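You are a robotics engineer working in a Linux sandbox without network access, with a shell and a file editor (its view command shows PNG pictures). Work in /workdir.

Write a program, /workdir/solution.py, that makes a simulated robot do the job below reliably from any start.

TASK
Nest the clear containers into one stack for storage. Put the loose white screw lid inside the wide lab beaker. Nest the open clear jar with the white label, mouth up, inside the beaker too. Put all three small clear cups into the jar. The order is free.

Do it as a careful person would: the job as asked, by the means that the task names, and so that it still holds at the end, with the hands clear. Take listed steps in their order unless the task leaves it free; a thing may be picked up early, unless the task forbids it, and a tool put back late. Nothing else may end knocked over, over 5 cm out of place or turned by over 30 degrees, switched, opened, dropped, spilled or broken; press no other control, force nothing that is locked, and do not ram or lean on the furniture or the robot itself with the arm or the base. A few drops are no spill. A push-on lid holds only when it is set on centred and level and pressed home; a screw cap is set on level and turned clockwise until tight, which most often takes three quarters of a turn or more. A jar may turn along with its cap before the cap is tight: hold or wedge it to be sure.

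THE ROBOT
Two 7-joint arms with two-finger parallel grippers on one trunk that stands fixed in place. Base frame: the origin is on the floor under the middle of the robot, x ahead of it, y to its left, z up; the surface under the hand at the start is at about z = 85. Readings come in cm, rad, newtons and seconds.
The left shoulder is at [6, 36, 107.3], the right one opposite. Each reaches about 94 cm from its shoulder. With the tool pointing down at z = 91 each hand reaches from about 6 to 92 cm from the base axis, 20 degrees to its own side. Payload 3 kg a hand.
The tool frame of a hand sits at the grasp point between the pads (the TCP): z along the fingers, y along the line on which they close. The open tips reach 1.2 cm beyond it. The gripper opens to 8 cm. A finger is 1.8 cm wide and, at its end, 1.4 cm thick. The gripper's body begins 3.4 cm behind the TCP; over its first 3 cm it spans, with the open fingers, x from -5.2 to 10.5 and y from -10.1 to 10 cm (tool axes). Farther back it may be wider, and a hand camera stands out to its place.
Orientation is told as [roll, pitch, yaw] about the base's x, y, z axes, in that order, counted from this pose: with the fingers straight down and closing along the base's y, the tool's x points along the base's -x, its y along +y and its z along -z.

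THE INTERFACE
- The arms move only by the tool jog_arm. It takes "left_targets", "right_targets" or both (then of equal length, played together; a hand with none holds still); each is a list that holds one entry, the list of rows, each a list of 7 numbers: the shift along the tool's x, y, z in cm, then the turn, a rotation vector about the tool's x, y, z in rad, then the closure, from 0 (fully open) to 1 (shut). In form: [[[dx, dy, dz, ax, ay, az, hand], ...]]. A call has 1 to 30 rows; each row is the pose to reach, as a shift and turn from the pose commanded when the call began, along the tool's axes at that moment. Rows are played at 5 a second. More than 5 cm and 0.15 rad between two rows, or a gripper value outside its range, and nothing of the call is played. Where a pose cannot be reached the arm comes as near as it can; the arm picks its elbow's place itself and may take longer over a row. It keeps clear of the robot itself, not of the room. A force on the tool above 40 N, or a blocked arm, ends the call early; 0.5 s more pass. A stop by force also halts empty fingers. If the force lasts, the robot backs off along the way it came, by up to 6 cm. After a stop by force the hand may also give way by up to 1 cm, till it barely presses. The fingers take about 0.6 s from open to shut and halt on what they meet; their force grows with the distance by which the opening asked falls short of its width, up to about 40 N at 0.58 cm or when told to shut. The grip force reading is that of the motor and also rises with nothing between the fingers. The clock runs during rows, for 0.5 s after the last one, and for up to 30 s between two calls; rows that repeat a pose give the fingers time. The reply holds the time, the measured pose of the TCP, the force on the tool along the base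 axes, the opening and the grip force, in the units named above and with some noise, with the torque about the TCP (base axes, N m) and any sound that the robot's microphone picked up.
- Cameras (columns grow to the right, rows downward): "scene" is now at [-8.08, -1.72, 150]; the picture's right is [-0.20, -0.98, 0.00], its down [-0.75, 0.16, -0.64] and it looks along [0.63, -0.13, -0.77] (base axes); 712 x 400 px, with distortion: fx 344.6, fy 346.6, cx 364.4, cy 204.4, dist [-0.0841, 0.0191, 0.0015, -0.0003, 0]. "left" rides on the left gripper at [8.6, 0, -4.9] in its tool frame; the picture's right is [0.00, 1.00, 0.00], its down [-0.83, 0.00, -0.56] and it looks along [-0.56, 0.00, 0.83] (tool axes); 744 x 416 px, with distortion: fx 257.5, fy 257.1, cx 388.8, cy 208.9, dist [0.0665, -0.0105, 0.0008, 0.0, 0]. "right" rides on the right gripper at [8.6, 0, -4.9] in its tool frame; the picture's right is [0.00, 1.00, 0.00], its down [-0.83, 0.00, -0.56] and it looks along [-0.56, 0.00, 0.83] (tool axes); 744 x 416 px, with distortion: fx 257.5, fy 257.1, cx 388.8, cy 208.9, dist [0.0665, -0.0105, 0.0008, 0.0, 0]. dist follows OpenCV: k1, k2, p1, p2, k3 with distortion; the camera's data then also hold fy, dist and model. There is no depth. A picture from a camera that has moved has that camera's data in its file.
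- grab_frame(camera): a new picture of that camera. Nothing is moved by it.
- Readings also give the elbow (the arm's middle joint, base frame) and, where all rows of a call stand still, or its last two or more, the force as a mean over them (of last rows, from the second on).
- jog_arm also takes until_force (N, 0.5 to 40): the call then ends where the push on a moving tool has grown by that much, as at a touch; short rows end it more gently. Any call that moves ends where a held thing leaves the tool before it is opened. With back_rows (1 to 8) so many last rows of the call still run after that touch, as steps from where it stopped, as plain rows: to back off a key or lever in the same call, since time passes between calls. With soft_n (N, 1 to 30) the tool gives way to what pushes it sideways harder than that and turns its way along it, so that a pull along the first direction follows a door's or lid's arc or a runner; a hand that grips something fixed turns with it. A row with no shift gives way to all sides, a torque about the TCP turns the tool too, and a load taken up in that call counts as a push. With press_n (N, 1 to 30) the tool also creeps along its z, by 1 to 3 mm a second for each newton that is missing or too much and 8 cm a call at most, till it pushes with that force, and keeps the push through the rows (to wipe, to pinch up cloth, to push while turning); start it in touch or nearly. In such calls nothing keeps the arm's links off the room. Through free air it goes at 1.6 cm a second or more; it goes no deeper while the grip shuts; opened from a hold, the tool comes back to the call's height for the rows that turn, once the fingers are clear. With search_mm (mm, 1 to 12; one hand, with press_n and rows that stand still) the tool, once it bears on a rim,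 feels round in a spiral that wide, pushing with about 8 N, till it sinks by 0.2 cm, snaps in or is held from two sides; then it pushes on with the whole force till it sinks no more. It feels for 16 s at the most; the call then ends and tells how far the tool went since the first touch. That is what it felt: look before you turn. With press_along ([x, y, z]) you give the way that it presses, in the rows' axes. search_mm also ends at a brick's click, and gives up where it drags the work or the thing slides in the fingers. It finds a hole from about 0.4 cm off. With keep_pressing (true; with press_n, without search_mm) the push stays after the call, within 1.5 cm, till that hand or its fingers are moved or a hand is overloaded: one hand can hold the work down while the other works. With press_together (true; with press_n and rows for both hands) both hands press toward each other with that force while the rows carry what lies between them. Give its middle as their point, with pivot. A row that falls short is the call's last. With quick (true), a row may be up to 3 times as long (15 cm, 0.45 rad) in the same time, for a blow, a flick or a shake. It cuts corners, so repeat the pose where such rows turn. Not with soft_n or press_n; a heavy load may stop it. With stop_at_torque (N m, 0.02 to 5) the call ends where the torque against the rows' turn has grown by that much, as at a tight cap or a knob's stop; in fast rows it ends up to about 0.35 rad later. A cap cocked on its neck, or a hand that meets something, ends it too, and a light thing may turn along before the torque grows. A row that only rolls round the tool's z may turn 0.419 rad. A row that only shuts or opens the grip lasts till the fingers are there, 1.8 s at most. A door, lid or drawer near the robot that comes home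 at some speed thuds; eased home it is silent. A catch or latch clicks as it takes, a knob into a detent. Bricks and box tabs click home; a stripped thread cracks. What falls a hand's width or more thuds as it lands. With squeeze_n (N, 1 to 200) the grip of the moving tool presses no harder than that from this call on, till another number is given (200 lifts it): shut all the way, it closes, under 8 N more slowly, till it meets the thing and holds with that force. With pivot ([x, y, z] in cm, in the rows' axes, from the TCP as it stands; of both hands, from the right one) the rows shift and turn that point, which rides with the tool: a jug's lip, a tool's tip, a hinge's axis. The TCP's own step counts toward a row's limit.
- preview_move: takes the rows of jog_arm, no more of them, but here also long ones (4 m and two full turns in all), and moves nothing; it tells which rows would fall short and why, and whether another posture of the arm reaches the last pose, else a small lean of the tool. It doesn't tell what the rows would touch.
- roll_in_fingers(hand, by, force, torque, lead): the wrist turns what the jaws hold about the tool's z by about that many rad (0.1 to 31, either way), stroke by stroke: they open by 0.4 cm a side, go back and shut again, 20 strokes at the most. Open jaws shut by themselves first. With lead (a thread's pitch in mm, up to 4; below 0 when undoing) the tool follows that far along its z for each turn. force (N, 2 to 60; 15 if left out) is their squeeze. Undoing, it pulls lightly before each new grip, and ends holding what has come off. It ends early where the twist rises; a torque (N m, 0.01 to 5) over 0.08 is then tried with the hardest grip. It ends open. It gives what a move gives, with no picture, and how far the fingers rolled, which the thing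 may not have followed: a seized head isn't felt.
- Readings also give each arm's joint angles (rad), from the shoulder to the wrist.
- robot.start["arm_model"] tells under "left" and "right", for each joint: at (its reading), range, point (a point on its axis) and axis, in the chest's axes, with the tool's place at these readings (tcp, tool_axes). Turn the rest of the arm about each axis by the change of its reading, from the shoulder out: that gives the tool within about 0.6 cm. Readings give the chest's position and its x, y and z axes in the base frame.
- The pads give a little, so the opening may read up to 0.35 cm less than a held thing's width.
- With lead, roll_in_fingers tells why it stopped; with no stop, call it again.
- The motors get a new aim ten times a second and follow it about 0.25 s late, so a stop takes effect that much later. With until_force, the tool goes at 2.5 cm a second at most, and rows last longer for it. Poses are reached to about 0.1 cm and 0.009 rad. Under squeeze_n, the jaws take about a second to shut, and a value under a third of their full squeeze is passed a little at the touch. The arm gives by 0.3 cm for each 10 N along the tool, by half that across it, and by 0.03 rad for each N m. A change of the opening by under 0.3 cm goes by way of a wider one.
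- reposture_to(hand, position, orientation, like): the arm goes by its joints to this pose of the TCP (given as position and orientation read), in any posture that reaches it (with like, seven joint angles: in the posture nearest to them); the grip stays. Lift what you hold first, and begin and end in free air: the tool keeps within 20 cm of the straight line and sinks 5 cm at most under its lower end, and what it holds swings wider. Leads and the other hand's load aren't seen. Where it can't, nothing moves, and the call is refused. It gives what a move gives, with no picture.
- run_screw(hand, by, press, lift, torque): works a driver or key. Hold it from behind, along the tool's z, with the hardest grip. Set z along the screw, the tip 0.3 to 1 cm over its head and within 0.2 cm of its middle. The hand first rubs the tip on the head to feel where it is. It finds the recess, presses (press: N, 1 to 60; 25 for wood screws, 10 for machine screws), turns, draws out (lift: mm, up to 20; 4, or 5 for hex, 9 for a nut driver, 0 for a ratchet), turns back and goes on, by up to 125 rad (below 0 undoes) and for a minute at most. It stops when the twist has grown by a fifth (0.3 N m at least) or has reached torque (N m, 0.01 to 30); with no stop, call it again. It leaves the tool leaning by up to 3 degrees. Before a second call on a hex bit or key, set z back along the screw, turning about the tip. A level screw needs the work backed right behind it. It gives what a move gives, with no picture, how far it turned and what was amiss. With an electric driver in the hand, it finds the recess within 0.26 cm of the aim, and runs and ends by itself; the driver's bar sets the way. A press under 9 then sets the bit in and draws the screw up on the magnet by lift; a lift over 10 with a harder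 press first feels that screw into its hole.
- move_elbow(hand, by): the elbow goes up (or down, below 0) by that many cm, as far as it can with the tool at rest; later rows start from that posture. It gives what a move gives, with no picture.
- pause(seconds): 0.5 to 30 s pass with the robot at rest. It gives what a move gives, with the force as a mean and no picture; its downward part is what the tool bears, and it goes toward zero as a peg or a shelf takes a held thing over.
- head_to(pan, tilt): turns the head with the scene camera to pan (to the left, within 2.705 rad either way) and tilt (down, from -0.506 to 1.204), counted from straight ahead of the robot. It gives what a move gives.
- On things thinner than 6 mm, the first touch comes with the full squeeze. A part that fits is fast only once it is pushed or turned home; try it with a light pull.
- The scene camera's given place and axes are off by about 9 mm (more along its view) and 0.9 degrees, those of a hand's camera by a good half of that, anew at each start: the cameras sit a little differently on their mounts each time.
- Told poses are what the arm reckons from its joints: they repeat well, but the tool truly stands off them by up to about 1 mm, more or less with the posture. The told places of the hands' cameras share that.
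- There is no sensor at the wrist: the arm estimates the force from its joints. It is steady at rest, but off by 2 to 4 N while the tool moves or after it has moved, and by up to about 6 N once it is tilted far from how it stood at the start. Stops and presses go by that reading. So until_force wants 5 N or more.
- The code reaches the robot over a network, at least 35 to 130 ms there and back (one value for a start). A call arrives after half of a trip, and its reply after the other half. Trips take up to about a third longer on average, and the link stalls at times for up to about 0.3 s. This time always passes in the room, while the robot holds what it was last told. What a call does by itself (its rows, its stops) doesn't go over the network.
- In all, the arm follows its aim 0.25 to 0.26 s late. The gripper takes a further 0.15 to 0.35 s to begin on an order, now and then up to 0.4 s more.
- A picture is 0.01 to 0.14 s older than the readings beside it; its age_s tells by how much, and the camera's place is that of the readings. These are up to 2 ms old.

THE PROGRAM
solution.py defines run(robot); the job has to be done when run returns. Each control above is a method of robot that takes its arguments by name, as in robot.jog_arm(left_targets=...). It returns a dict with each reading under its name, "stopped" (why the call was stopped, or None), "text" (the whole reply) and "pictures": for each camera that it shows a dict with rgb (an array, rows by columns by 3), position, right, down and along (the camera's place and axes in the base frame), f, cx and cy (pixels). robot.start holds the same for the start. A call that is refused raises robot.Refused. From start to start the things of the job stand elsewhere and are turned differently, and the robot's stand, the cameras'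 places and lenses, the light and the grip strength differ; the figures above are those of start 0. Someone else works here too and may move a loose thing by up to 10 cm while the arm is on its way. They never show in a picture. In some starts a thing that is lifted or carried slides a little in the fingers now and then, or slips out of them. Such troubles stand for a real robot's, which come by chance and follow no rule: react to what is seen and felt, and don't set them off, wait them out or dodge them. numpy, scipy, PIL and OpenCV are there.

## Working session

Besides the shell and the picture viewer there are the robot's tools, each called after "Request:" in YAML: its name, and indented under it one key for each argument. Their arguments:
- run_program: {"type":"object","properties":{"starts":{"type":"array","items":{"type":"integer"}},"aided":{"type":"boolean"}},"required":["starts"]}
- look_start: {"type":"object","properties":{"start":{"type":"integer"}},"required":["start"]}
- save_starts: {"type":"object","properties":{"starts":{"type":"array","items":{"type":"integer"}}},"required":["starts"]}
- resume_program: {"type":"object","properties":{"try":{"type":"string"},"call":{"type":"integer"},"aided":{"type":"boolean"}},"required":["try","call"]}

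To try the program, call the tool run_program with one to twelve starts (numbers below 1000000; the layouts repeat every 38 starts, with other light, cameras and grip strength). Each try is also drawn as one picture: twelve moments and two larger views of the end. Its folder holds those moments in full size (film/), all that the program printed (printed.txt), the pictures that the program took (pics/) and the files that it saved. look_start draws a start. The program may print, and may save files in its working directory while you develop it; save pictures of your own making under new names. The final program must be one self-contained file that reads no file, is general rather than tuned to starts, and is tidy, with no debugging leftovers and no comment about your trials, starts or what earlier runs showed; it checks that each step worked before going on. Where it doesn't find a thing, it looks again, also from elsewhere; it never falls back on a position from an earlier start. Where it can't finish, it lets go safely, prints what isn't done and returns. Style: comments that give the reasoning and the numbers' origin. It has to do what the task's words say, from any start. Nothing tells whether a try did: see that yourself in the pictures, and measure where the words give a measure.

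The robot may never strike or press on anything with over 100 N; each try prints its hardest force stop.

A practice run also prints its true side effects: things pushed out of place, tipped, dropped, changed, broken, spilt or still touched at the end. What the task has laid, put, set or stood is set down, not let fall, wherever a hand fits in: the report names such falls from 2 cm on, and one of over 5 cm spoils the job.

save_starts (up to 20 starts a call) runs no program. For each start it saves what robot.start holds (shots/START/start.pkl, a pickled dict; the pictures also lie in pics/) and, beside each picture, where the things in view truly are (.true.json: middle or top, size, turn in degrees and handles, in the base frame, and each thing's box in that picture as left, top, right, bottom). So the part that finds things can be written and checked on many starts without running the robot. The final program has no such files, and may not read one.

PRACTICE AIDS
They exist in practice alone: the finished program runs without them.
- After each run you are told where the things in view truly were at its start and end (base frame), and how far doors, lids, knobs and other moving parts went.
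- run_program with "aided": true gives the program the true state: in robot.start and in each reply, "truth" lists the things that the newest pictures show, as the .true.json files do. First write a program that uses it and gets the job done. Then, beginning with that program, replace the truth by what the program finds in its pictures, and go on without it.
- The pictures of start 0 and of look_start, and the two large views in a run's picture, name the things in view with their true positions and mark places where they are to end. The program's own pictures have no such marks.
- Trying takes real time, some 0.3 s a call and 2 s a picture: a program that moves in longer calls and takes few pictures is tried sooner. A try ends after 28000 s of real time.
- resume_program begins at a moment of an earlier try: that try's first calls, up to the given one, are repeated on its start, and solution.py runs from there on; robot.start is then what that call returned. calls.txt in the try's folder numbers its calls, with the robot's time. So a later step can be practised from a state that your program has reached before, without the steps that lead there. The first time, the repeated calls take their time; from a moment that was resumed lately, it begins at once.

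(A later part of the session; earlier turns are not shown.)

Request:
run_program:
  starts: [1,6,11,12,13,14,16,17,18,38,40,41]
  aided: true

```text
start 1: the program ran to its end; ended at 960 s after 593 calls; force stops 0; side effects: none; picture: runs/076_start1/film.png
truly, at the start (base frame, cm): lid middle [71.0, 2.0, 85.7], turned -90.0 degrees; lab beaker middle [74.0, 15.7, 89.7], turned 42.0 degrees; nozzle tip jar middle [80.5, -5.7, 89.4], turned 80.0 degrees; purge cup middle [78.5, 1.2, 87.0], turned -98.0 degrees; purge cup middle [88.7, -5.5, 87.0], turned 103.0 degrees; purge cup middle [88.7, 4.3, 87.0], turned -6.0 degrees
truly, at the end (base frame, cm): lid middle [73.9, 15.7, 86.1], turned -105.0 degrees; lab beaker middle [74.0, 15.7, 89.7], turned 42.0 degrees; nozzle tip jar middle [74.2, 15.7, 91.3], turned 75.0 degrees; purge cup middle [74.3, 15.7, 94.7], turned -159.0 degrees; purge cup middle [74.3, 15.7, 89.3], turned -87.0 degrees; purge cup middle [74.3, 15.7, 92.0], turned -88.0 degrees
truly, parts that move: lab balance tare button slides from 0 (shut) to 2 (open) mm: -0 at the start, -0 to -0 on the way, -0 at the end; lab balance side door slides from 0 (shut) to 108 (open) mm: 0 at the start, 0 to 0 on the way, 0 at the end; white print button slides from 0 (shut) to 4 (open) mm: -0 at the start, -0 to -0 on the way, -0 at the end; printer power switch turns from 0 (shut) to 90 (open) degrees: 90 at the start, 90 to 90 on the way, 90 at the end; degreaser spray bottle trigger turns from 0 (shut) to 20 (open) degrees: -0 at the start, -0 to -0 on the way, -0 at the end
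stock l(71,2)e-12+1+5s77 b(74,16)e-1+5+5s69 j(80,-6)e-15-0+0s74 c(89,4)e-7-4+0s81 c(78,1)e-8-5+0s69 c(89,-6)e-9-3+0s65
 100 lid l t0 ; 132 cup r t27 ; 161 jar r t10 ; 188 cup l t42 ; 217 cup r t33 ; 254 jar r t0 yaw-0; mouth j(69,-7)e-11+4+3; 336 cup r t0 yaw+3; seat 87.6; mouth j(70,-7)e-12+9+7; 410 cup r t0 yaw-1; seat 87.5 90.2; mouth j(70,-6)e-6-1+11; 476 cup r t0 yaw-0; seat 87.4 90.1 92.7; 528 jar l t0 ;stock b(74,16)e-1+3+5s63 j(74,16)e-12-3+0s59
Done.

start 6: the program ran to its end; ended at 956 s after 592 calls; force stops 0; side effects: none; picture: runs/076_start6/film.png
truly, at the start (base frame, cm): lid middle [71.0, 2.0, 85.7], turned -90.0 degrees; lab beaker middle [83.2, 3.5, 89.7], turned 19.0 degrees; nozzle tip jar middle [75.9, 33.2, 89.4], turned 9.0 degrees; purge cup middle [77.2, 20.0, 87.0], turned -163.0 degrees; purge cup middle [94.0, -28.1, 87.0], turned 19.0 degrees; purge cup middle [69.7, -13.2, 87.0], turned 98.0 degrees
truly, at the end (base frame, cm): lab beaker middle [83.2, 3.5, 89.7], turned 18.0 degrees; nozzle tip jar middle [83.4, 3.6, 91.3], turned 16.0 degrees; purge cup middle [83.3, 3.6, 89.3], turned 101.0 degrees; purge cup middle [83.3, 3.6, 92.0], turned 164.0 degrees; purge cup middle [83.3, 3.6, 94.7], turned -19.0 degrees
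truly, parts that move: lab balance tare button slides from 0 (shut) to 2 (open) mm: -0 at the start, -0 to -0 on the way, -0 at the end; lab balance side door slides from 0 (shut) to 108 (open) mm: 0 at the start, 0 to 0 on the way, 0 at the end; white print button slides from 0 (shut) to 4 (open) mm: -0 at the start, -0 to -0 on the way, -0 at the end; printer power switch turns from 0 (shut) to 90 (open) degrees: 90 at the start, 90 to 90 on the way, 90 at the end; degreaser spray bottle trigger turns from 0 (shut) to 20 (open) degrees: -0 at the start, -0 to -0 on the way, -0 at the end
stock l(71,2)e-10+6+5s76 b(83,4)e+7+14+5s67 j(76,33)e-14+4+0s67 c(70,-13)e-4+3+0s84 c(77,20)e-8+12+0s81 c(94,-28)e-2-1+0s63
 103 lid l t22 ; 136 cup l t27 ; 164 cup r t33 ; 196 jar l t0 ; 231 jar r t0 yaw-0; 312 cup r t0 yaw+0; seat 87.4; 380 cup r t0 yaw-3; mouth j(70,4)e-12+2-4; neck 87.4 91.0; seat 87.4 90.1; 475 cup r t0 yaw-1; seat 87.4 90.1 92.7; 529 jar l t22 ;stock b(83,4)e+7+14+5s63 j(83,4)e-15+9+0s64
Done.

start 11: the program ran to its end; ended at 847 s after 509 calls; force stops 0; side effects: none; picture: runs/076_start11/film.png
truly, at the start (base frame, cm): lid middle [61.0, -8.0, 85.7], turned -90.0 degrees; lab beaker middle [64.8, 20.1, 89.7], turned -137.0 degrees; nozzle tip jar middle [77.2, 7.0, 89.4], turned -4.0 degrees; purge cup middle [58.4, 0.4, 87.0], turned -152.0 degrees; purge cup middle [85.2, -22.2, 87.0], turned 86.0 degrees; purge cup middle [71.1, -5.2, 87.0], turned -80.0 degrees; nozzle tip middle [74.0, 23.0, 86.5], turned -90.0 degrees; nozzle tip middle [74.0, 19.5, 86.5], turned -90.0 degrees; sponge middle [76.0, -26.0, 86.6]; nozzle tip middle [74.0, 16.0, 86.5], turned -90.0 degrees; nozzle tip middle [74.0, 12.5, 86.5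], turned -90.0 degrees; lid middle [86.0, -12.0, 97.3], turned -90.0 degrees; lab balance tare button middle [84.4, 26.0, 91.1], slid to -0.0 (shut 0.0, open 0.2); lot card middle [67.0, 50.0, 85.0], turned -86.0 degrees; pre-inked stamp middle [74.5, 47.0, 88.7], turned -85.0 degrees; alcohol bottle middle [86.0, -12.0, 91.4], turned -90.0 degrees
truly, at the end (base frame, cm): lid middle [64.7, 20.0, 86.1], turned -79.0 degrees; lab beaker middle [64.8, 20.1, 89.7], turned -137.0 degrees; nozzle tip jar middle [59.8, -20.4, 89.4], turned -17.0 degrees; purge cup middle [59.8, -20.6, 90.2], turned -172.0 degrees; purge cup middle [85.2, -22.2, 87.0], turned 86.0 degrees; purge cup middle [59.8, -20.7, 87.4], turned -65.0 degrees; lot card middle [67.0, 50.0, 85.0], turned -86.0 degrees; pre-inked stamp middle [74.5, 47.0, 88.7], turned -85.0 degrees
truly, parts that move: lab balance tare button slides from 0 (shut) to 2 (open) mm: -0 at the start, -0 to -0 on the way, -0 at the end; lab balance side door slides from 0 (shut) to 108 (open) mm: 0 at the start, 0 to 0 on the way, 0 at the end; white print button slides from 0 (shut) to 4 (open) mm: -0 at the start, -0 to -0 on the way, -0 at the end; printer power switch turns from 0 (shut) to 90 (open) degrees: 90 at the start, 90 to 90 on the way, 90 at the end; degreaser spray bottle trigger turns from 0 (shut) to 20 (open) degrees: -0 at the start, -0 to -0 on the way, -0 at the end
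stock l(61,-8)e-2-8+5s79 b(65,20)e-11-19+5s73 j(77,7)e-9-10+0s76 c(71,-5)e-1-13+0s85 c(85,-22)e+2-15+0s77 c(58,0)e-2-7+0s74
 100 lid l t0 ; 132 jar l t0 ; 168 jar r t0 yaw-0; 251 cup r t0 yaw+0; seat 87.4; mouth j(60,-21)e+11-2+2; 325 cup r t0 yaw+0; seat 87.5 90.2;Looking again: no hand can get at the cup
stock b(65,20)e-11-17+5s68 j(60,-20)e-6-6+0s71 c(85,-22)e-2-8+0s77
Looking again: no hand can get at the cup
stock b(65,20)e-11-19+5s72 j(60,-20)e-6-8+0s74 c(85,-22)e-2-15+0s78
Looking again: no hand can get at the cup
stock b(65,20)e-11-17+5s71 j(60,-20)e-6-6+0s76 c(85,-22)e-0-13+0s74
Looking again: no hand can get at the cup
Not done: only 2 of the 3 cups sit in the jar; the jar is not in the beaker

start 12: the program ran to its end; ended at 929 s after 595 calls; force stops 0; side effects: none; picture: runs/076_start12/film.png
truly, at the start (base frame, cm): lid middle [71.0, -3.0, 85.7], turned -90.0 degrees; lab beaker middle [75.5, 9.5, 89.7], turned -25.0 degrees; nozzle tip jar middle [68.5, 21.5, 89.4], turned 159.0 degrees; purge cup middle [77.7, -0.9, 87.0], turned 16.0 degrees; purge cup middle [77.2, -18.8, 87.0], turned 141.0 degrees; purge cup middle [69.6, -14.7, 87.0], turned 99.0 degrees; sponge middle [86.0, -21.0, 86.6]; lid middle [96.0, -7.0, 97.3], turned -90.0 degrees
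truly, at the end (base frame, cm): lid middle [75.6, 9.5, 86.1], turned -102.0 degrees; lab beaker middle [75.5, 9.5, 89.7], turned -25.0 degrees; nozzle tip jar middle [75.7, 9.3, 91.3], turned 165.0 degrees; purge cup middle [75.7, 9.3, 94.7], turned 163.0 degrees; purge cup middle [75.7, 9.3, 92.0], turned -19.0 degrees; purge cup middle [75.7, 9.3, 89.3], turned 54.0 degrees
truly, parts that move: lab balance tare button slides from 0 (shut) to 2 (open) mm: -0 at the start, -0 to -0 on the way, -0 at the end; lab balance side door slides from 0 (shut) to 108 (open) mm: 0 at the start, 0 to 0 on the way, 0 at the end; white print button slides from 0 (shut) to 4 (open) mm: -0 at the start, -0 to -0 on the way, -0 at the end; printer power switch turns from 0 (shut) to 90 (open) degrees: 90 at the start, 90 to 90 on the way, 90 at the end; degreaser spray bottle trigger turns from 0 (shut) to 20 (open) degrees: -0 at the start, -0 to -0 on the way, -0 at the end
stock l(71,-3)e+9-0+5s73 b(76,9)e+26-11+5s66 j(69,21)e+6-1+0s61 c(70,-15)e+9-9+0s80 c(77,-19)e+17-9+0s78 c(78,-1)e+17-4+0s70
 104 lid l t0 ; 140 cup r t10 ; again r c(68,-20)e+13-3+0 off5.6
 183 cup r t0 ; 214 jar l t0 ; 255 jar r t0 yaw+0; mouth j(70,-7)e+12+5+2; 343 cup r t0 yaw-2; mouth j(70,-6)e+14-1+2; seat 87.4; mouth j(70,-7)e+10+1-0; 413 cup r t0 yaw-0; seat 87.5 90.2; 477 cup r t0 yaw+2; seat 87.4 90.1 92.7; 530 jar l t0 ;stock b(76,9)e+27-11+5s62 j(76,9)e+1+7+0s56
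Done.

start 13: the program ran to its end; ended at 869 s after 552 calls; force stops 0; side effects: none; picture: runs/076_start13/film.png
truly, at the start (base frame, cm): lid middle [61.0, 2.0, 85.7], turned -90.0 degrees; lab beaker middle [71.9, 10.5, 89.7], turned -166.0 degrees; nozzle tip jar middle [57.5, 19.8, 89.4], turned 74.0 degrees; purge cup middle [69.1, 20.5, 87.0], turned 153.0 degrees; purge cup middle [65.1, -24.1, 87.0], turned -25.0 degrees; purge cup middle [76.3, -1.6, 87.0], turned 51.0 degrees; nozzle tip middle [74.0, 26.0, 86.5], turned -90.0 degrees; nozzle tip middle [74.0, 29.5, 86.5], turned -90.0 degrees; nozzle tip middle [74.0, 22.5, 86.5], turned -90.0 degrees; nozzle tip middle [74.0, 33.0, 86.5], turned -90.0 degrees; lid middle [86.0, -2.0, 97.3], turned -90.0 degrees; sponge middle [76.0, -16.0, 86.6]; lab balance tare button middle [84.4, 36.0, 91.1], slid to -0.0 (shut 0.0, open 0.2)
truly, at the end (base frame, cm): lid middle [71.7, 10.5, 86.1], turned -90.0 degrees; lab beaker middle [71.9, 10.5, 89.7], turned -166.0 degrees; nozzle tip jar middle [71.8, 10.5, 91.3], turned 75.0 degrees; purge cup middle [71.8, 10.5, 92.0], turned 44.0 degrees; purge cup middle [71.8, 10.5, 89.3], turned -138.0 degrees; purge cup middle [71.8, 10.5, 94.7], turned -56.0 degrees; nozzle tip middle [74.0, 33.0, 86.5], turned -90.0 degrees
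truly, parts that move: lab balance tare button slides from 0 (shut) to 2 (open) mm: -0 at the start, -0 to -0 on the way, -0 at the end; lab balance side door slides from 0 (shut) to 108 (open) mm: 0 at the start, 0 to 0 on the way, 0 at the end; white print button slides from 0 (shut) to 4 (open) mm: -0 at the start, -0 to -0 on the way, -0 at the end; printer power switch turns from 0 (shut) to 90 (open) degrees: 90 at the start, 90 to 90 on the way, 90 at the end; degreaser spray bottle trigger turns from 0 (shut) to 20 (open) degrees: -0 at the start, -0 to -0 on the way, -0 at the end
stock l(61,2)e-4-1+5s77 b(72,10)e-25-4+5s64 j(57,20)e-4-4+0s77 c(76,-2)e+8+5+0s79 c(65,-24)e-1-4+0s76 c(69,21)e-5+4+0s75
 109 lid l t0 ; again l b(72,10)e-31-4+5 off0.1
 142 cup l t10 ; 170 cup l t10 ; 214 jar r t0 yaw-1; 300 cup r t0 yaw+0; seat 87.5; 370 cup r t0 yaw-1; seat 87.5 90.3; 434 cup r t0 yaw-0; mouth j(60,-6)e-12-1-2; seat 87.4 90.1 92.7; 488 jar l t0 ;stock b(72,10)e-18-6+5s64 j(72,10)e-10-1+0s63
Done.

start 14: the program did not end by itself; ended at 219 s after 112 calls; force stops 0; side effects: none; picture: runs/076_start14/film.png
truly, at the start (base frame, cm): lid middle [66.0, -8.0, 85.7], turned -90.0 degrees; lab beaker middle [80.2, 2.8, 89.7], turned -145.0 degrees; nozzle tip jar middle [70.2, 14.1, 89.4], turned 122.0 degrees; purge cup middle [80.7, -9.7, 87.0], turned -22.0 degrees; purge cup middle [88.7, -29.7, 87.0], turned 166.0 degrees; purge cup middle [69.8, -23.2, 87.0], turned 20.0 degrees; sponge middle [81.0, -26.0, 86.6]; lid middle [91.0, -12.0, 97.3], turned -90.0 degrees; degreaser spray bottle trigger middle [98.0, -34.9, 103.0], turned to -0.0 degrees (shut 0.0, open 20.0); degreaser spray bottle middle [97.0, -32.0, 96.2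], turned 110.0 degrees; alcohol bottle middle [91.0, -12.0, 91.4], turned -90.0 degrees; nozzle tip middle [79.0, 19.5, 86.5], turned -90.0 degrees; nozzle tip middle [79.0, 16.0, 86.5], turned -90.0 degrees; nozzle tip middle [79.0, 23.0, 86.5], turned -90.0 degrees; nozzle tip middle [79.0, 12.5, 86.5], turned -90.0 degrees
truly, at the end (base frame, cm): lid middle [80.0, 2.6, 86.1], turned -90.0 degrees; lab beaker middle [80.2, 2.8, 89.7], turned -145.0 degrees; nozzle tip jar middle [70.2, 14.1, 89.4], turned 122.0 degrees; purge cup middle [80.7, -9.7, 87.0], turned -22.0 degrees; purge cup middle [88.7, -29.7, 87.0], turned 166.0 degrees; purge cup middle [69.8, -23.2, 87.0], turned 20.0 degrees; nozzle tip middle [79.0, 12.5, 86.5], turned -90.0 degrees; lid middle [91.0, -12.0, 97.3], turned -90.0 degrees; white print button middle [99.0, 3.5, 96.6], slid to -0.0 (shut 0.0, open 0.4); nozzle tip middle [79.0, 16.0, 86.5], turned -90.0 degrees; alcohol bottle middle [91.0, -12.0, 91.4], turned -90.0 degrees; nozzle tip middle [79.0, 19.5, 86.5], turned -90.0 degrees; printer power switch middle [102.5, 9.5, 97.0], turned to 90.0 degrees (shut 0.0, open 90.0); label printer middle [101.3, 5.5, 90.5], turned -90.0 degrees; nozzle tip middle [79.0, 23.0, 86.5], turned -90.0 degrees; lab balance tare button middle [89.4, 26.0, 91.1], slid to -0.0 (shut 0.0, open 0.2)
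truly, parts that move: degreaser spray bottle trigger turns from 0 (shut) to 20 (open) degrees: -0 at the start, -0 to -0 on the way, -0 at the end; lab balance tare button slides from 0 (shut) to 2 (open) mm: -0 at the start, -0 to -0 on the way, -0 at the end; white print button slides from 0 (shut) to 4 (open) mm: -0 at the start, -0 to -0 on the way, -0 at the end; lab balance side door slides from 0 (shut) to 108 (open) mm: 0 at the start, 0 to 0 on the way, 0 at the end; printer power switch turns from 0 (shut) to 90 (open) degrees: 90 at the start, 90 to 90 on the way, 90 at the end
stock l(66,-8)e-5-1+5s79 b(80,3)e-13-14+5s52 j(70,14)e-7-2+0s72 c(70,-23)e-1-7+0s86 c(81,-10)e+1-6+0s84 c(89,-30)e+1-8+0s71
 100 lid l t17 ;

start 16: the program ran to its end; ended at 1055 s after 694 calls; force stops 1, the hardest at 40 N; side effects: none; picture: runs/076_start16/film.png
truly, at the start (base frame, cm): lid middle [66.0, -8.0, 85.7], turned -90.0 degrees; lab beaker middle [71.9, 6.5, 89.7], turned -84.0 degrees; nozzle tip jar middle [70.7, 15.3, 89.4], turned -103.0 degrees; purge cup middle [78.6, -4.7, 87.0], turned -111.0 degrees; purge cup middle [83.6, -14.8, 87.0], turned 117.0 degrees; purge cup middle [65.5, -20.5, 87.0], turned -8.0 degrees; lid middle [91.0, -12.0, 97.3], turned -90.0 degrees; sponge middle [81.0, -26.0, 86.6]; degreaser spray bottle trigger middle [98.0, -34.9, 103.0], turned to -0.0 degrees (shut 0.0, open 20.0); nozzle tip middle [79.0, 19.5, 86.5], turned -90.0 degrees; nozzle tip middle [79.0, 23.0, 86.5], turned -90.0 degrees; nozzle tip middle [79.0, 16.0, 86.5], turned -90.0 degrees; nozzle tip middle [79.0, 12.5, 86.5], turned -90.0 degrees
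truly, at the end (base frame, cm): lid middle [71.9, 6.3, 86.1], turned -120.0 degrees; lab beaker middle [71.9, 6.5, 89.7], turned -84.0 degrees; nozzle tip jar middle [71.9, 6.3, 91.3], turned -44.0 degrees; purge cup middle [71.9, 6.3, 89.3], turned -86.0 degrees; purge cup middle [71.9, 6.3, 92.0], turned 123.0 degrees; purge cup middle [72.0, 6.3, 94.7], turned -90.0 degrees
truly, parts that move: degreaser spray bottle trigger turns from 0 (shut) to 20 (open) degrees: -0 at the start, -0 to -0 on the way, -0 at the end; lab balance tare button slides from 0 (shut) to 2 (open) mm: -0 at the start, -0 to -0 on the way, -0 at the end; white print button slides from 0 (shut) to 4 (open) mm: -0 at the start, -0 to -0 on the way, -0 at the end; lab balance side door slides from 0 (shut) to 108 (open) mm: 0 at the start, 0 to 0 on the way, 0 at the end; printer power switch turns from 0 (shut) to 90 (open) degrees: 90 at the start, 90 to 90 on the way, 90 at the end
stock l(66,-8)e+1+1+5s79 b(72,6)e-3-20+5s67 j(71,15)e-6-0+0s68 c(66,-21)e+4-8+0s85 c(84,-15)e+6-5+0s83 c(79,-5)e-1+2+0s81
 104 lid l t0 ;Looking again: the lid is not to be seen
stock b(72,6)e-3-20+5s67 j(71,15)e-4-2+0s68 c(66,-21)e+2-8+0s85 c(79,-5)e+5-3+0s83 c(84,-15)e+6-3+0s82
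 196 cup r t10 ;Looking again: the fingers met something on their way down to the cup
stock b(72,6)e-3-20+5s67 j(71,15)e-6-2+0s67 c(66,-21)e+4-4+0s85 c(84,-9)e+5-1+0s78 c(69,-32)e+1-1+0s76
 291 cup r t27 ; 318 jar l t10 ; 353 jar r t0 yaw+0; 439 cup r t0 yaw+0; seat 87.6; mouth j(65,-5)e+11+4+1; 508 cup r t0 yaw+0; seat 87.6 90.2; 572 cup r t0 yaw-1; seat 87.4 90.1 92.7; 628 jar l t0 ;stock b(72,6)e-3-18+5s68 j(72,6)e-3+3+0s54
Done.

start 17: the program ran to its end; ended at 817 s after 520 calls; force stops 0; side effects: none; picture: runs/076_start17/film.png
truly, at the start (base frame, cm): lid middle [71.0, -8.0, 85.7], turned -90.0 degrees; lab beaker middle [73.2, 8.9, 89.7], turned 103.0 degrees; nozzle tip jar middle [77.3, 17.8, 89.4], turned -173.0 degrees; purge cup middle [77.9, -6.6, 87.0], turned -137.0 degrees; purge cup middle [71.2, -36.2, 87.0], turned 31.0 degrees; purge cup middle [70.6, -22.3, 87.0], turned -41.0 degrees; nozzle tip middle [84.0, 23.0, 86.5], turned -90.0 degrees; nozzle tip middle [84.0, 19.5, 86.5], turned -90.0 degrees; nozzle tip middle [84.0, 16.0, 86.5], turned -90.0 degrees; nozzle tip middle [84.0, 12.5, 86.5], turned -90.0 degrees
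truly, at the end (base frame, cm): lid middle [73.2, 9.1, 86.1], turned -90.0 degrees; lab beaker middle [73.2, 8.9, 89.7], turned 103.0 degrees; nozzle tip jar middle [73.1, 9.1, 91.3], turned 148.0 degrees; purge cup middle [73.2, 9.1, 94.7], turned 69.0 degrees; purge cup middle [73.1, 9.0, 89.3], turned 31.0 degrees; purge cup middle [73.2, 9.0, 92.0], turned -148.0 degrees
truly, parts that move: lab balance tare button slides from 0 (shut) to 2 (open) mm: -0 at the start, -0 to -0 on the way, -0 at the end; lab balance side door slides from 0 (shut) to 108 (open) mm: 0 at the start, 0 to 0 on the way, 0 at the end; white print button slides from 0 (shut) to 4 (open) mm: -0 at the start, -0 to -0 on the way, -0 at the end; printer power switch turns from 0 (shut) to 90 (open) degrees: 90 at the start, 90 to 90 on the way, 90 at the end; degreaser spray bottle trigger turns from 0 (shut) to 20 (open) degrees: -0 at the start, -0 to -0 on the way, -0 at the end
stock l(71,-8)e-1+5+5s79 b(73,9)e-1+21+5s69 j(77,18)e-4+3+0s65 c(71,-22)e+7+1+0s87 c(78,-7)e+8+6+0s83 c(71,-36)e+4-2+0s68
 104 lid l t0 ; 148 jar l t-10 ; 182 jar r t0 yaw+0; mouth j(70,-3)e+12+11+8; 259 cup r t0 yaw+0; seat 87.5; mouth j(70,-3)e+2+14+4; 326 cup r t0 yaw+1; mouth j(70,-2)e+12+7+8; seat 87.5 90.2; mouth j(70,-2)e+10+1+4; again r c(77,-12)e+6+7+0 off5.3
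 405 cup r t0 yaw+0; mouth j(70,-2)e+8+11+2; seat 87.4 90.1 92.7; 456 jar l t0 ;stock b(73,9)e-1+21+5s68 j(73,9)e+1+2+0s57
Done.

start 18: the program ran to its end; ended at 876 s after 582 calls; force stops 0; side effects: none; picture: runs/076_start18/film.png
truly, at the start (base frame, cm): lid middle [71.0, -3.0, 85.7], turned -90.0 degrees; lab beaker middle [74.5, 20.0, 89.7], turned -174.0 degrees; nozzle tip jar middle [84.6, 8.3, 89.4], turned -126.0 degrees; purge cup middle [83.1, -1.1, 87.0], turned 54.0 degrees; purge cup middle [71.1, -30.7, 87.0], turned -137.0 degrees; purge cup middle [77.1, -11.9, 87.0], turned -100.0 degrees
truly, at the end (base frame, cm): lid middle [75.3, 19.8, 86.1], turned -88.0 degrees; lab beaker middle [75.4, 19.9, 89.7], turned -173.0 degrees; nozzle tip jar middle [75.4, 20.1, 91.3], turned -135.0 degrees; purge cup middle [75.4, 20.1, 92.0], turned -89.0 degrees; purge cup middle [75.4, 20.1, 89.3], turned -133.0 degrees; purge cup middle [75.4, 20.1, 94.7], turned 122.0 degrees
truly, parts that move: lab balance tare button slides from 0 (shut) to 2 (open) mm: -0 at the start, -0 to -0 on the way, -0 at the end; lab balance side door slides from 0 (shut) to 108 (open) mm: 0 at the start, 0 to 0 on the way, 0 at the end; white print button slides from 0 (shut) to 4 (open) mm: -0 at the start, -0 to -0 on the way, -0 at the end; printer power switch turns from 0 (shut) to 90 (open) degrees: 90 at the start, 90 to 90 on the way, 90 at the end; degreaser spray bottle trigger turns from 0 (shut) to 20 (open) degrees: -0 at the start, -0 to -0 on the way, -0 at the end
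stock l(71,-3)e-12+2+5s77 b(74,20)e-32-1+5s66 j(84,8)e-14-1+0s65 c(77,-12)e-5-3+0s84 c(83,-1)e-9-1+0s79 c(71,-31)e-8-13+0s61
 101 lid l t0 ; 136 cup r t17 ; 163 jar l t17 ; 197 jar r t0 yaw-0; mouth j(70,-7)e-9+11+11; 277 cup r t0 yaw-2; seat 87.6; mouth j(70,-7)e-6+11+5; 347 cup r t0 yaw-1; mouth j(70,-6)e-16+9-2; neck 87.4 91.2; seat 87.4 90.1; 450 cup r t0 yaw-0; mouth j(70,-6)e-18+1-4; seat 87.4 90.1 92.7; again l j(69,-6)e-91+11-4 off0.8
 again l j(69,-6)e-100+11-4 off0.1
 518 jar l t0 ;stock b(75,20)e-28-3+5s61 j(75,20)e-16-3+0s56
Done.

start 38: the program ran to its end; ended at 1205 s after 756 calls; force stops 0; side effects: none; picture: runs/076_start38/film.png
truly, at the start (base frame, cm): lid middle [66.0, -8.0, 85.7], turned -90.0 degrees; lab beaker middle [64.4, 3.4, 89.7], turned 13.0 degrees; nozzle tip jar middle [63.0, 15.6, 89.4], turned -175.0 degrees; purge cup middle [70.9, 13.1, 87.0], turned -77.0 degrees; purge cup middle [72.5, -24.1, 87.0], turned 103.0 degrees; purge cup middle [72.9, -13.2, 87.0], turned 37.0 degrees; nozzle tip middle [79.0, 23.0, 86.5], turned -90.0 degrees; nozzle tip middle [79.0, 19.5, 86.5], turned -90.0 degrees
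truly, at the end (base frame, cm): lid middle [64.4, 3.4, 86.1], turned -54.0 degrees; lab beaker middle [64.4, 3.3, 89.7], turned 13.0 degrees; nozzle tip jar middle [64.5, 3.4, 91.3], turned 105.0 degrees; purge cup middle [64.5, 3.4, 92.0], turned -99.0 degrees; purge cup middle [64.5, 3.4, 89.3], turned 109.0 degrees; purge cup middle [64.5, 3.4, 94.7], turned -92.0 degrees
truly, parts that move: lab balance tare button slides from 0 (shut) to 2 (open) mm: -0 at the start, -0 to -0 on the way, -0 at the end; white print button slides from 0 (shut) to 4 (open) mm: -0 at the start, -0 to -0 on the way, -0 at the end; lab balance side door slides from 0 (shut) to 108 (open) mm: 0 at the start, 0 to 0 on the way, 0 at the end; printer power switch turns from 0 (shut) to 90 (open) degrees: 90 at the start, 90 to 90 on the way, 90 at the end; degreaser spray bottle trigger turns from 0 (shut) to 20 (open) degrees: -0 at the start, -0 to -0 on the way, -0 at the end
stock l(66,-8)e-3-3+5s79 b(65,3)e+16-4+5s70 j(63,16)e-5-4+0s70 c(73,-13)e-3-7+0s85 c(72,-24)e-1-12+0s84 c(71,13)e-3-3+0s77
 105 cup r t42 ;Looking again: EXPERIMENT 0
 insp(64,-29)s83 c(64,-29)e+7-5+2 s81 az0.1 h0 T84
stock l(66,-8)e-3-3+5s76 b(65,3)e+14-4+5s68 j(63,16)e-7-4+0s67 c(73,-13)e-1-9+0s85 c(71,13)e-3-1+0s79 c(64,-29)e+7-5+2s81
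 203 lid l t0 ;Looking again: the lid is not to be seen
 insp(64,-29)s83 c(64,-29)e+7-5+2 s81 az0.1 h0 T84
stock b(65,3)e+16-4+5s70 j(63,16)e-5-4+0s69 c(73,-13)e-3-7+0s85 c(71,13)e-3-1+0s75 c(64,-29)e+7-5+2s81
 318 cup r t0 ; 349 cup l t17 ; 383 cup r t60 ; 421 jar r t0 yaw-1; again r c(72,-38)e+7+5+0 off7.3
 512 cup r t0 yaw+2; seat 87.4; 579 cup r t0 yaw+0; seat 87.5 90.2; 642 cup r t0 yaw+1; seat 87.4 90.1 92.7; 693 jar r t0 ;stock b(65,3)e+11+4+5s64 j(64,3)e-8-7+0s53
Done.

start 40: the program did not end by itself; ended at 915 s after 542 calls; force stops 0; side effects: none; picture: runs/076_start40/film.png
truly, at the start (base frame, cm): lid middle [61.0, -8.0, 85.7], turned -90.0 degrees; lab beaker middle [62.7, 3.9, 89.7], turned 111.0 degrees; nozzle tip jar middle [66.7, 14.3, 89.4], turned 166.0 degrees; purge cup middle [73.6, 0.9, 87.0], turned 21.0 degrees; purge cup middle [66.3, -22.5, 87.0], turned -150.0 degrees; purge cup middle [60.9, -38.8, 87.0], turned 138.0 degrees; nozzle tip middle [74.0, 16.0, 86.5], turned -90.0 degrees; nozzle tip middle [74.0, 19.5, 86.5], turned -90.0 degrees; nozzle tip middle [74.0, 12.5, 86.5], turned -90.0 degrees; nozzle tip middle [74.0, 23.0, 86.5], turned -90.0 degrees; lab balance side door middle [96.3, 21.8, 104.2], slid to 0.0 (shut 0.0, open 10.8); lab balance tare button middle [84.4, 26.0, 91.1], slid to -0.0 (shut 0.0, open 0.2); sponge middle [76.0, -26.0, 86.6]; lid middle [86.0, -12.0, 97.3], turned -90.0 degrees; white print button middle [94.0, 3.5, 96.6], slid to -0.0 (shut 0.0, open 0.4); degreaser spray bottle trigger middle [93.0, -34.9, 103.0], turned to -0.0 degrees (shut 0.0, open 20.0)
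truly, at the end (base frame, cm): lid middle [62.6, 4.3, 86.1], turned -124.0 degrees; lab beaker middle [62.7, 3.9, 89.7], turned 111.0 degrees; nozzle tip jar middle [66.7, 14.3, 89.4], turned 166.0 degrees; purge cup middle [73.6, 0.9, 87.0], turned 21.0 degrees; purge cup middle [59.7, -18.1, 86.7], turned -86.0 degrees; purge cup middle [60.9, -38.8, 87.0], turned 138.0 degrees; lot card middle [67.0, 50.0, 85.0], turned -86.0 degrees; pre-inked stamp middle [74.5, 47.0, 88.7], turned -85.0 degrees
truly, parts that move: lab balance side door slides from 0 (shut) to 108 (open) mm: 0 at the start, 0 to 0 on the way, 0 at the end; lab balance tare button slides from 0 (shut) to 2 (open) mm: -0 at the start, -0 to -0 on the way, -0 at the end; white print button slides from 0 (shut) to 4 (open) mm: -0 at the start, -0 to -0 on the way, -0 at the end; degreaser spray bottle trigger turns from 0 (shut) to 20 (open) degrees: -0 at the start, -0 to -0 on the way, -0 at the end; printer power switch turns from 0 (shut) to 90 (open) degrees: 90 at the start, 90 to 90 on the way, 90 at the end
 insp(61,-39)s50
 insp(79,24)s42
stock l(61,-8)e-2-1+5s76 b(63,4)e-11+15+5s66 j(67,14)e-4-3+0s72 c(66,-23)e+1-10+0s85 c(74,1)e+2-5+0s81
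 143 cup r t-22 ;Looking again: EXPERIMENT 215
 insp(60,-18)s86 c(60,-18)e+2-7+2 s79 az0.1 h-145 T82
stock l(61,-8)e-2-3+5s76 b(63,4)e-11+15+5s65 j(67,14)e-4-3+0s70 c(74,1)e+2-7+0s75 c(61,-39)e-4-14+0s52 c(60,-18)e+2-7+2s79
 236 lid l t0 ;Looking again: the cup is no longer where it was
 insp(60,-18)s83 c(60,-18)e+4-8+2 s79 az0.1 h-145 T82
stock b(63,4)e-9+17+5s65 j(67,14)e-4-5+0s71 c(74,1)e+4-5+0s82 c(61,-39)e-1-11+0s52 c(60,-18)e+4-8+2s79
Looking again: the cup is no longer where it was
 insp(60,-18)s81 c(60,-18)e+4-6+2 s79 az0.1 h-145 T82
 insp(61,-39)s50
 insp(79,24)s42
 insp(78,-29)s36
stock b(63,4)e-9+15+5s66 j(67,14)e-4-1+0s73 c(74,1)e+2-3+0s83 c(60,-18)e+4-6+2s79
Looking again: the cup is no longer where it was
 insp(60,-18)s85 c(60,-18)e+2-6+2 s79 az0.1 h-145 T82
stock b(63,4)e-11+15+5s66 j(67,14)e-4-5+0s70 c(74,1)e+2-3+0s73 c(61,-39)e-6-9+0s51 c(60,-18)e+2-6+2s79

start 41: the program ran to its end; ended at 1279 s after 788 calls; force stops 0; side effects: none; picture: runs/076_start41/film.png
truly, at the start (base frame, cm): lid middle [66.0, -8.0, 85.7], turned -90.0 degrees; lab beaker middle [65.8, 23.5, 89.7], turned -18.0 degrees; nozzle tip jar middle [66.5, 12.2, 89.4], turned -53.0 degrees; purge cup middle [74.3, -8.3, 87.0], turned -45.0 degrees; purge cup middle [77.2, 5.4, 87.0], turned 15.0 degrees; purge cup middle [70.5, -22.0, 87.0], turned -170.0 degrees; nozzle tip middle [79.0, 23.0, 86.5], turned -90.0 degrees; lid middle [91.0, -12.0, 97.3], turned -90.0 degrees; nozzle tip middle [79.0, 19.5, 86.5], turned -90.0 degrees; nozzle tip middle [79.0, 16.0, 86.5], turned -90.0 degrees; nozzle tip middle [79.0, 12.5, 86.5], turned -90.0 degrees
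truly, at the end (base frame, cm): lid middle [65.9, 23.5, 86.1], turned -97.0 degrees; lab beaker middle [65.8, 23.5, 89.7], turned -18.0 degrees; nozzle tip jar middle [64.9, -5.9, 89.4], turned -135.0 degrees; purge cup middle [65.0, -5.9, 90.1], turned -168.0 degrees; purge cup middle [65.0, -5.9, 87.4], turned -136.0 degrees; purge cup middle [80.7, -33.8, 86.7], turned 84.0 degrees
truly, parts that move: lab balance tare button slides from 0 (shut) to 2 (open) mm: -0 at the start, -0 to -0 on the way, -0 at the end; white print button slides from 0 (shut) to 4 (open) mm: -0 at the start, -0 to -0 on the way, -0 at the end; lab balance side door slides from 0 (shut) to 108 (open) mm: 0 at the start, 0 to 0 on the way, 0 at the end; printer power switch turns from 0 (shut) to 90 (open) degrees: 90 at the start, 90 to 90 on the way, 90 at the end; degreaser spray bottle trigger turns from 0 (shut) to 20 (open) degrees: -0 at the start, -0 to -0 on the way, -0 at the end; purple start button slides from 0 (shut) to 4 (open) mm: -0 at the start, -0 to -0 on the way, -0 at the end
stock l(66,-8)e-3+1+5s76 b(66,24)e+17+3+5s65 j(66,12)e-4+2+0s63 c(71,-22)e+3-9+0s85 c(74,-8)e+2-1+0s83 c(77,5)e+2+2+0s76
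 97 cup r t0 ;Looking again: EXPERIMENT drop
 insp(73,-29)s88 c(73,-30)e-10-1+2 s87 az0.1 h-30 T83
stock l(66,-8)e-3+3+5s74 b(66,24)e+17+1+5s63 j(66,12)e-4+2+0s63 c(74,-8)e+1+1+0s83 c(77,5)e-0-2+0s75 c(73,-30)e-10-1+2s87
 190 lid l t0 ; 222 cup l t0 ; 254 cup r t105 ;Looking again: the right hand stopped: stopped in row 7 (right hand): the held thing left the tool; the commanded pose is now the measured one
stock b(66,24)e+19+3+5s65 j(66,12)e-4+2+0s61 c(74,-8)e+2+1+0s83 c(75,0)e+5+5+0s76
 331 jar r t0 yaw+0; 409 cup r t0 yaw+0; mouth j(65,-6)e-4+11+2; seat 87.6; 477 cup r t0 yaw+1; mouth j(65,-6)e-2+11-4; neck 87.4 90.1; seat 87.4 90.1;Looking again: not all cups are to be seen
 insp(84,24)s42
stock b(66,24)e+17+3+5s66 j(65,-6)e-4+3+0s60
Looking again: not all cups are to be seen
 insp(84,24)s42
 insp(83,-28)s37
 insp(84,40)s36
stock b(66,24)e+17+3+5s64 j(65,-6)e-4+1+0s58
Looking again: not all cups are to be seen
stock b(66,24)e+17+3+5s67 j(65,-6)e-4+3+0s61
Looking again: not all cups are to be seen
CUT rounds
```

```bash
cd /workdir; for s in 14 40; do echo == $s; tail -5 runs/076_start$s/printed.txt | cut -c1-300; tail -6 runs/076_start$s/trace.txt | cut -c1-160; tail -3 runs/076_start$s/calls.txt; ls runs/076_start$s; done; echo == 16; grep -n -B7 -A4 "stopped in" runs/076_start16/trace.txt | cut -c1-190 | grep -v "feel<\(set_down\|rub\|press\|finger\)" | sed -n 1,60p
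```

```text
== 14
stock l(66,-8)e-5-1+5s79 b(80,3)e-13-14+5s52 j(70,14)e-7-2+0s72 c(70,-23)e-1-7+0s86 c(81,-10)e+1-6+0s84 c(89,-30)e+1-8+0s71
 100 lid l t17 ;
105 l 80.13 2.69 98.25 s-0 l17,-0 w5.20 f1,-2,1 e12 _look<find_again<take_to_beaker 
107 l 80.07 2.64 97.65 s-0 l17,-0 w5.20 f0,-1,1 e12 move_exactly<lid_into_beaker<work 
108 l 80.06 2.62 96.16 s-0 l17,-0 w5.20 f-1,-1,1 e12 feel<lid_into_beaker<work 
109 l 80.06 2.62 96.15 s-0 l17,-0 w8.00 f-0,0,1 e12 open<lid_into_beaker<work 
110 l 80.11 2.64 101.20 s-0 l17,-0 w8.00 f1,-1,2 e12 shift<lid_into_beaker<work 
111 l 80.08 2.61 101.17 s-0 l17,-0 w8.00 f2,-1,1 e12 _look<lid_into_beaker<work 
110 217.7 s jog_arm
111 218.6 s jog_arm
112 218.7 s grab_frame
calls.txt
film
film.png
pics
printed.txt
solution.py
trace.txt
== 40
 insp(78,-29)s36
stock b(63,4)e-9+15+5s66 j(67,14)e-4-1+0s73 c(74,1)e+2-3+0s83 c(60,-18)e+4-6+2s79
Looking again: the cup is no longer where it was
 insp(60,-18)s85 c(60,-18)e+2-6+2 s79 az0.1 h-145 T82
stock b(63,4)e-11+15+5s66 j(67,14)e-4-5+0s70 c(74,1)e+2-3+0s73 c(61,-39)e-6-9+0s51 c(60,-18)e+2-6+2s79
535 r 59.71 -18.14 93.69 s0 l0,0 w8.00 f-0,0,0 e6 travel<look_round<inspect 
536 r 59.72 -18.16 93.70 s0 l0,0 w8.00 f-1,-0,-0 e6 _look<look_round<inspect 
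538 r 59.75 -18.09 102.01 s0 l0,0 w8.00 f-1,2,0 e3 travel<park<inspect 
539 r 44.96 -37.99 101.97 s0 l0,0 w8.00 f1,2,-1 e-15 travel<park<inspect 
540 r 44.96 -38.03 112.03 s0 l0,0 w8.00 f0,2,-0 e-18 travel<park<inspect 
541 r 44.95 -38.02 120.01 s0 l0,0 w8.00 f0,1,-0 e-19 go_home<park<inspect 
540 911.9 s jog_arm
541 912.9 s jog_arm
542 914.6 s reposture_to
calls.txt
film
film.png
pics
printed.txt
solution.py
trace.txt
== 16
143-193 r 78.68 -4.74 88.84 s-18 l9,-3 w5.50 f1,0,0 e-8 move_exactly<take<relocate 
144-194 r 78.69 -4.74 88.85 s-18 l9,-3 w3.74 f1,0,0 e-8 shut<take<relocate 
145-195 r 78.71 -4.76 89.60 s-18 l9,-3 w3.71 f0,0,1 e-8 shift<take<relocate 
146-197 r 78.70 -4.77 91.78 s-18 l9,-3 w3.71 f-0,0,0 e-8 travel<bring<relocate 
147-198 r 69.42 -31.68 91.87 s-0 l10,-0 w3.71 f2,2,-0 e-5 travel<bring<relocate 
148-199 r 69.46 -31.69 90.44 s-0 l10,-0 w3.71 f-1,1,1 e-5 travel<bring<relocate 
149-200 r 69.46 -31.69 90.44 s0 l10,-0 w3.71 f0,2,1 e-5 move_exactly<set_down<bring 
151-202 r 69.47 -31.64 88.85 s0 l10,-0 w5.54 f1,1,-0 e-6 open<set_down<bring 
152-203 r 69.44 -31.73 93.33 s0 l10,0 w5.54 f0,1,-1 e-5 shift<set_down<bring 
153-204 r 69.39 -31.75 102.01 s0 l10,0 w5.54 f1,2,-1 e-3 travel<park<relocate 
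154-205 r 44.92 -37.98 101.83 s0 l0,0 w5.54 f1,2,-0 e3 travel<park<relocate 
--
159-212 r 83.59 -14.90 102.01 s30 l19,11 w8.00 f-0,1,-0 e-10 travel<take<relocate 
160-213 r 83.68 -14.97 94.54 s30 l19,11 w8.00 f-1,1,1 e-10 travel<take<relocate 
161-214 r 83.67 -14.96 94.52 s30 l19,11 w8.00 f-0,1,-1 e-10 shift<find_again<take 
162-215 r 83.67 -14.96 94.53 s30 l19,11 w8.00 f-0,1,-1 e-10 _look<find_again<take 
163-217 r 83.67 -14.97 94.52 s30 l19,11 w5.50 f-0,1,-1 e-10 open<take<relocate 
164-218 r 83.69 -14.88 91.19 s30 l19,11 w5.50 f-0,1,0 e-10 move_exactly<take<relocate 
165-219 r 83.63 -14.74 91.20 s30 l19,11 w5.50 f-0,-0,0 e-10 move_exactly<take<relocate 
166:220 r 83.69 -14.77 89.86 s30 l19,11 w5.50 f0,1,1 e-10 feel<take<relocate stopped in row 5 (right hand): the force on the tool changed
167-221 r 83.66 -14.76 92.74 s30 l19,11 w5.50 f-1,1,0 e-10 shift<take<relocate 
168-222 r 83.67 -14.72 101.91 s30 l19,11 w5.50 f-1,1,1 e-9 travel<park<clear_hands 
169-223 r 45.00 -38.07 102.12 s0 l0,-0 w5.50 f0,1,0 e3 travel<park<clear_hands 
170-224 r 45.08 -37.99 112.11 s0 l0,-0 w5.50 f1,-0,-1 e3 travel<park<clear_hands 
--
269-349 r 64.76 -4.14 91.40 s40 l-0,-0 w6.28 f-0,1,-1 e-10 open<turn_to_flats<take 
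270-350 r 64.77 -4.07 91.41 s25 l-0,-0 w6.28 f1,1,-1 e-8 move_exactly<take<square_jar 
271-351 r 64.78 -4.12 91.39 s25 l-0,-0 w5.34 f0,0,0 e-8 shut<take<square_jar 
272-352 r 64.77 -4.10 92.24 s25 l-0,-0 w5.34 f1,1,-1 e-8 shift<take<square_jar 
273-354 r 64.74 -4.14 92.97 s25 l-0,-0 w5.34 f-0,0,-0 e-8 travel<bring<square_jar 
274-355 r 64.68 -4.03 92.95 s30 l-0,-0 w5.34 f1,1,-0 e-9 travel<bring<square_jar 
275-356 r 64.68 -4.03 92.95 s30 l-0,-0 w5.34 f0,2,0 e-9 move_exactly<set_down<bring 
277-358 r 64.69 -4.04 91.41 s30 l-0,-0 w7.25 f-0,1,1 e-9 open<set_down<bring 
278-359 r 64.62 -3.99 97.95 s30 l-0,-0 w7.25 f1,1,-1 e-8 shift<set_down<bring 
279-360 r 64.69 -4.03 97.97 s30 l-0,-0 w7.96 f-0,0,-1 e-8 open<look_round<square_jar 
280-361 r 64.73 -3.94 98.01 s-180 l-0,0 w7.96 f0,1,0 e-22 travel<look_round<square_jar 
--
479-586 r 64.69 -4.23 100.27 s-180 l-0,-0 w7.96 f-0,1,-1 e-12 travel<look_round<measure_mouth 
480-587 r 64.67 -4.16 100.32 s90 l0,-0 w7.96 f-1,2,-1 e-5 travel<look_round<measure_mouth 
481-588 r 64.69 -4.20 100.30 s90 l0,-0 w7.96 f0,1,-1 e-5 _look<look_round<measure_mouth 
482-590 r 64.68 -4.19 99.74 s90 l0,-0 w7.96 f-1,1,0 e-6 travel<press_home<seat_top_cup 
483-591 r 64.73 -4.19 99.70 s-180 l-0,-0 w7.96 f1,1,0 e-13 travel<press_home<seat_top_cup 
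484-592 r 64.73 -4.19 99.77 s-180 l-0,-0 w2.54 f-1,1,-0 e-13 open<press_home<seat_top_cup 
485-593 r 64.73 -4.18 98.80 s-180 l-0,-0 w2.54 f-1,0,0 e-13 move_exactly<press_home<seat_top_cup 
487-595 r 64.86 -4.10 95.84 s-180 l0,-0 w2.57 f-2,-0,14 e-14 press_home<seat_top_cup<cups_into_jar 
488-596 r 64.74 -4.19 99.00 s-180 l-0,-0 w2.54 f-1,0,-1 e-13 shift<press_home<seat_top_cup 
489-598 r 64.76 -4.17 101.91 s-180 l-0,-0 w2.54 f-1,1,-0 e-13 travel<park<clear_hands 
490-599 r 44.93 -37.94 102.02 s-0 l-0,-0 w2.54 f-0,1,-0 e5 travel<park<clear_hands 
--
518-631 l 72.04 6.27 105.76 s0 l0,0 w4.45 f1,-1,0 e9 shift<find_again<take_to_beaker 
519-632 l 72.04 6.27 105.77 s0 l0,0 w4.45 f1,-1,-0 e9 _look<find_again<take_to_beaker 
520-634 l 72.04 6.39 105.99 s0 l0,0 w4.45 f1,-1,-1 e9 move_exactly<set_down<jar_into_beaker 
521-635 l 71.99 6.41 105.89 s0 l0,0 w4.45 f1,-0,-1 e9 move_exactly<set_down<jar_into_beaker 
522-636 l 71.92 6.31 105.87 s0 l0,0 w4.45 f0,-0,-1 e9 move_exactly<set_down<jar_into_beaker 
523-637 l 71.86 6.35 105.77 s0 l0,0 w4.45 f1,-0,-1 e9 move_exactly<set_down<jar_into_beaker 
525:640 l 71.91 6.38 95.72 s0 l0,0 w6.36 f-0,0,-0 e9 open<set_down<jar_into_beaker stopped in row 1 (left hand): the force on the tool passed i
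526-641 l 71.91 6.37 95.72 s0 l0,0 w6.36 f0,-0,-0 e9 open<set_down<jar_into_beaker 
527-642 l 71.88 6.40 99.74 s0 l0,0 w6.36 f-0,-1,0 e9 shift<set_down<jar_into_beaker 
528-643 l 71.85 6.33 101.93 s0 l0,0 w6.36 f0,-1,-0 e9 travel<park<clear_hands 
529-644 l 44.97 38.07 101.90 s0 l0,-0 w6.36 f0,0,-0 e-0 travel<park<clear_hands 
```

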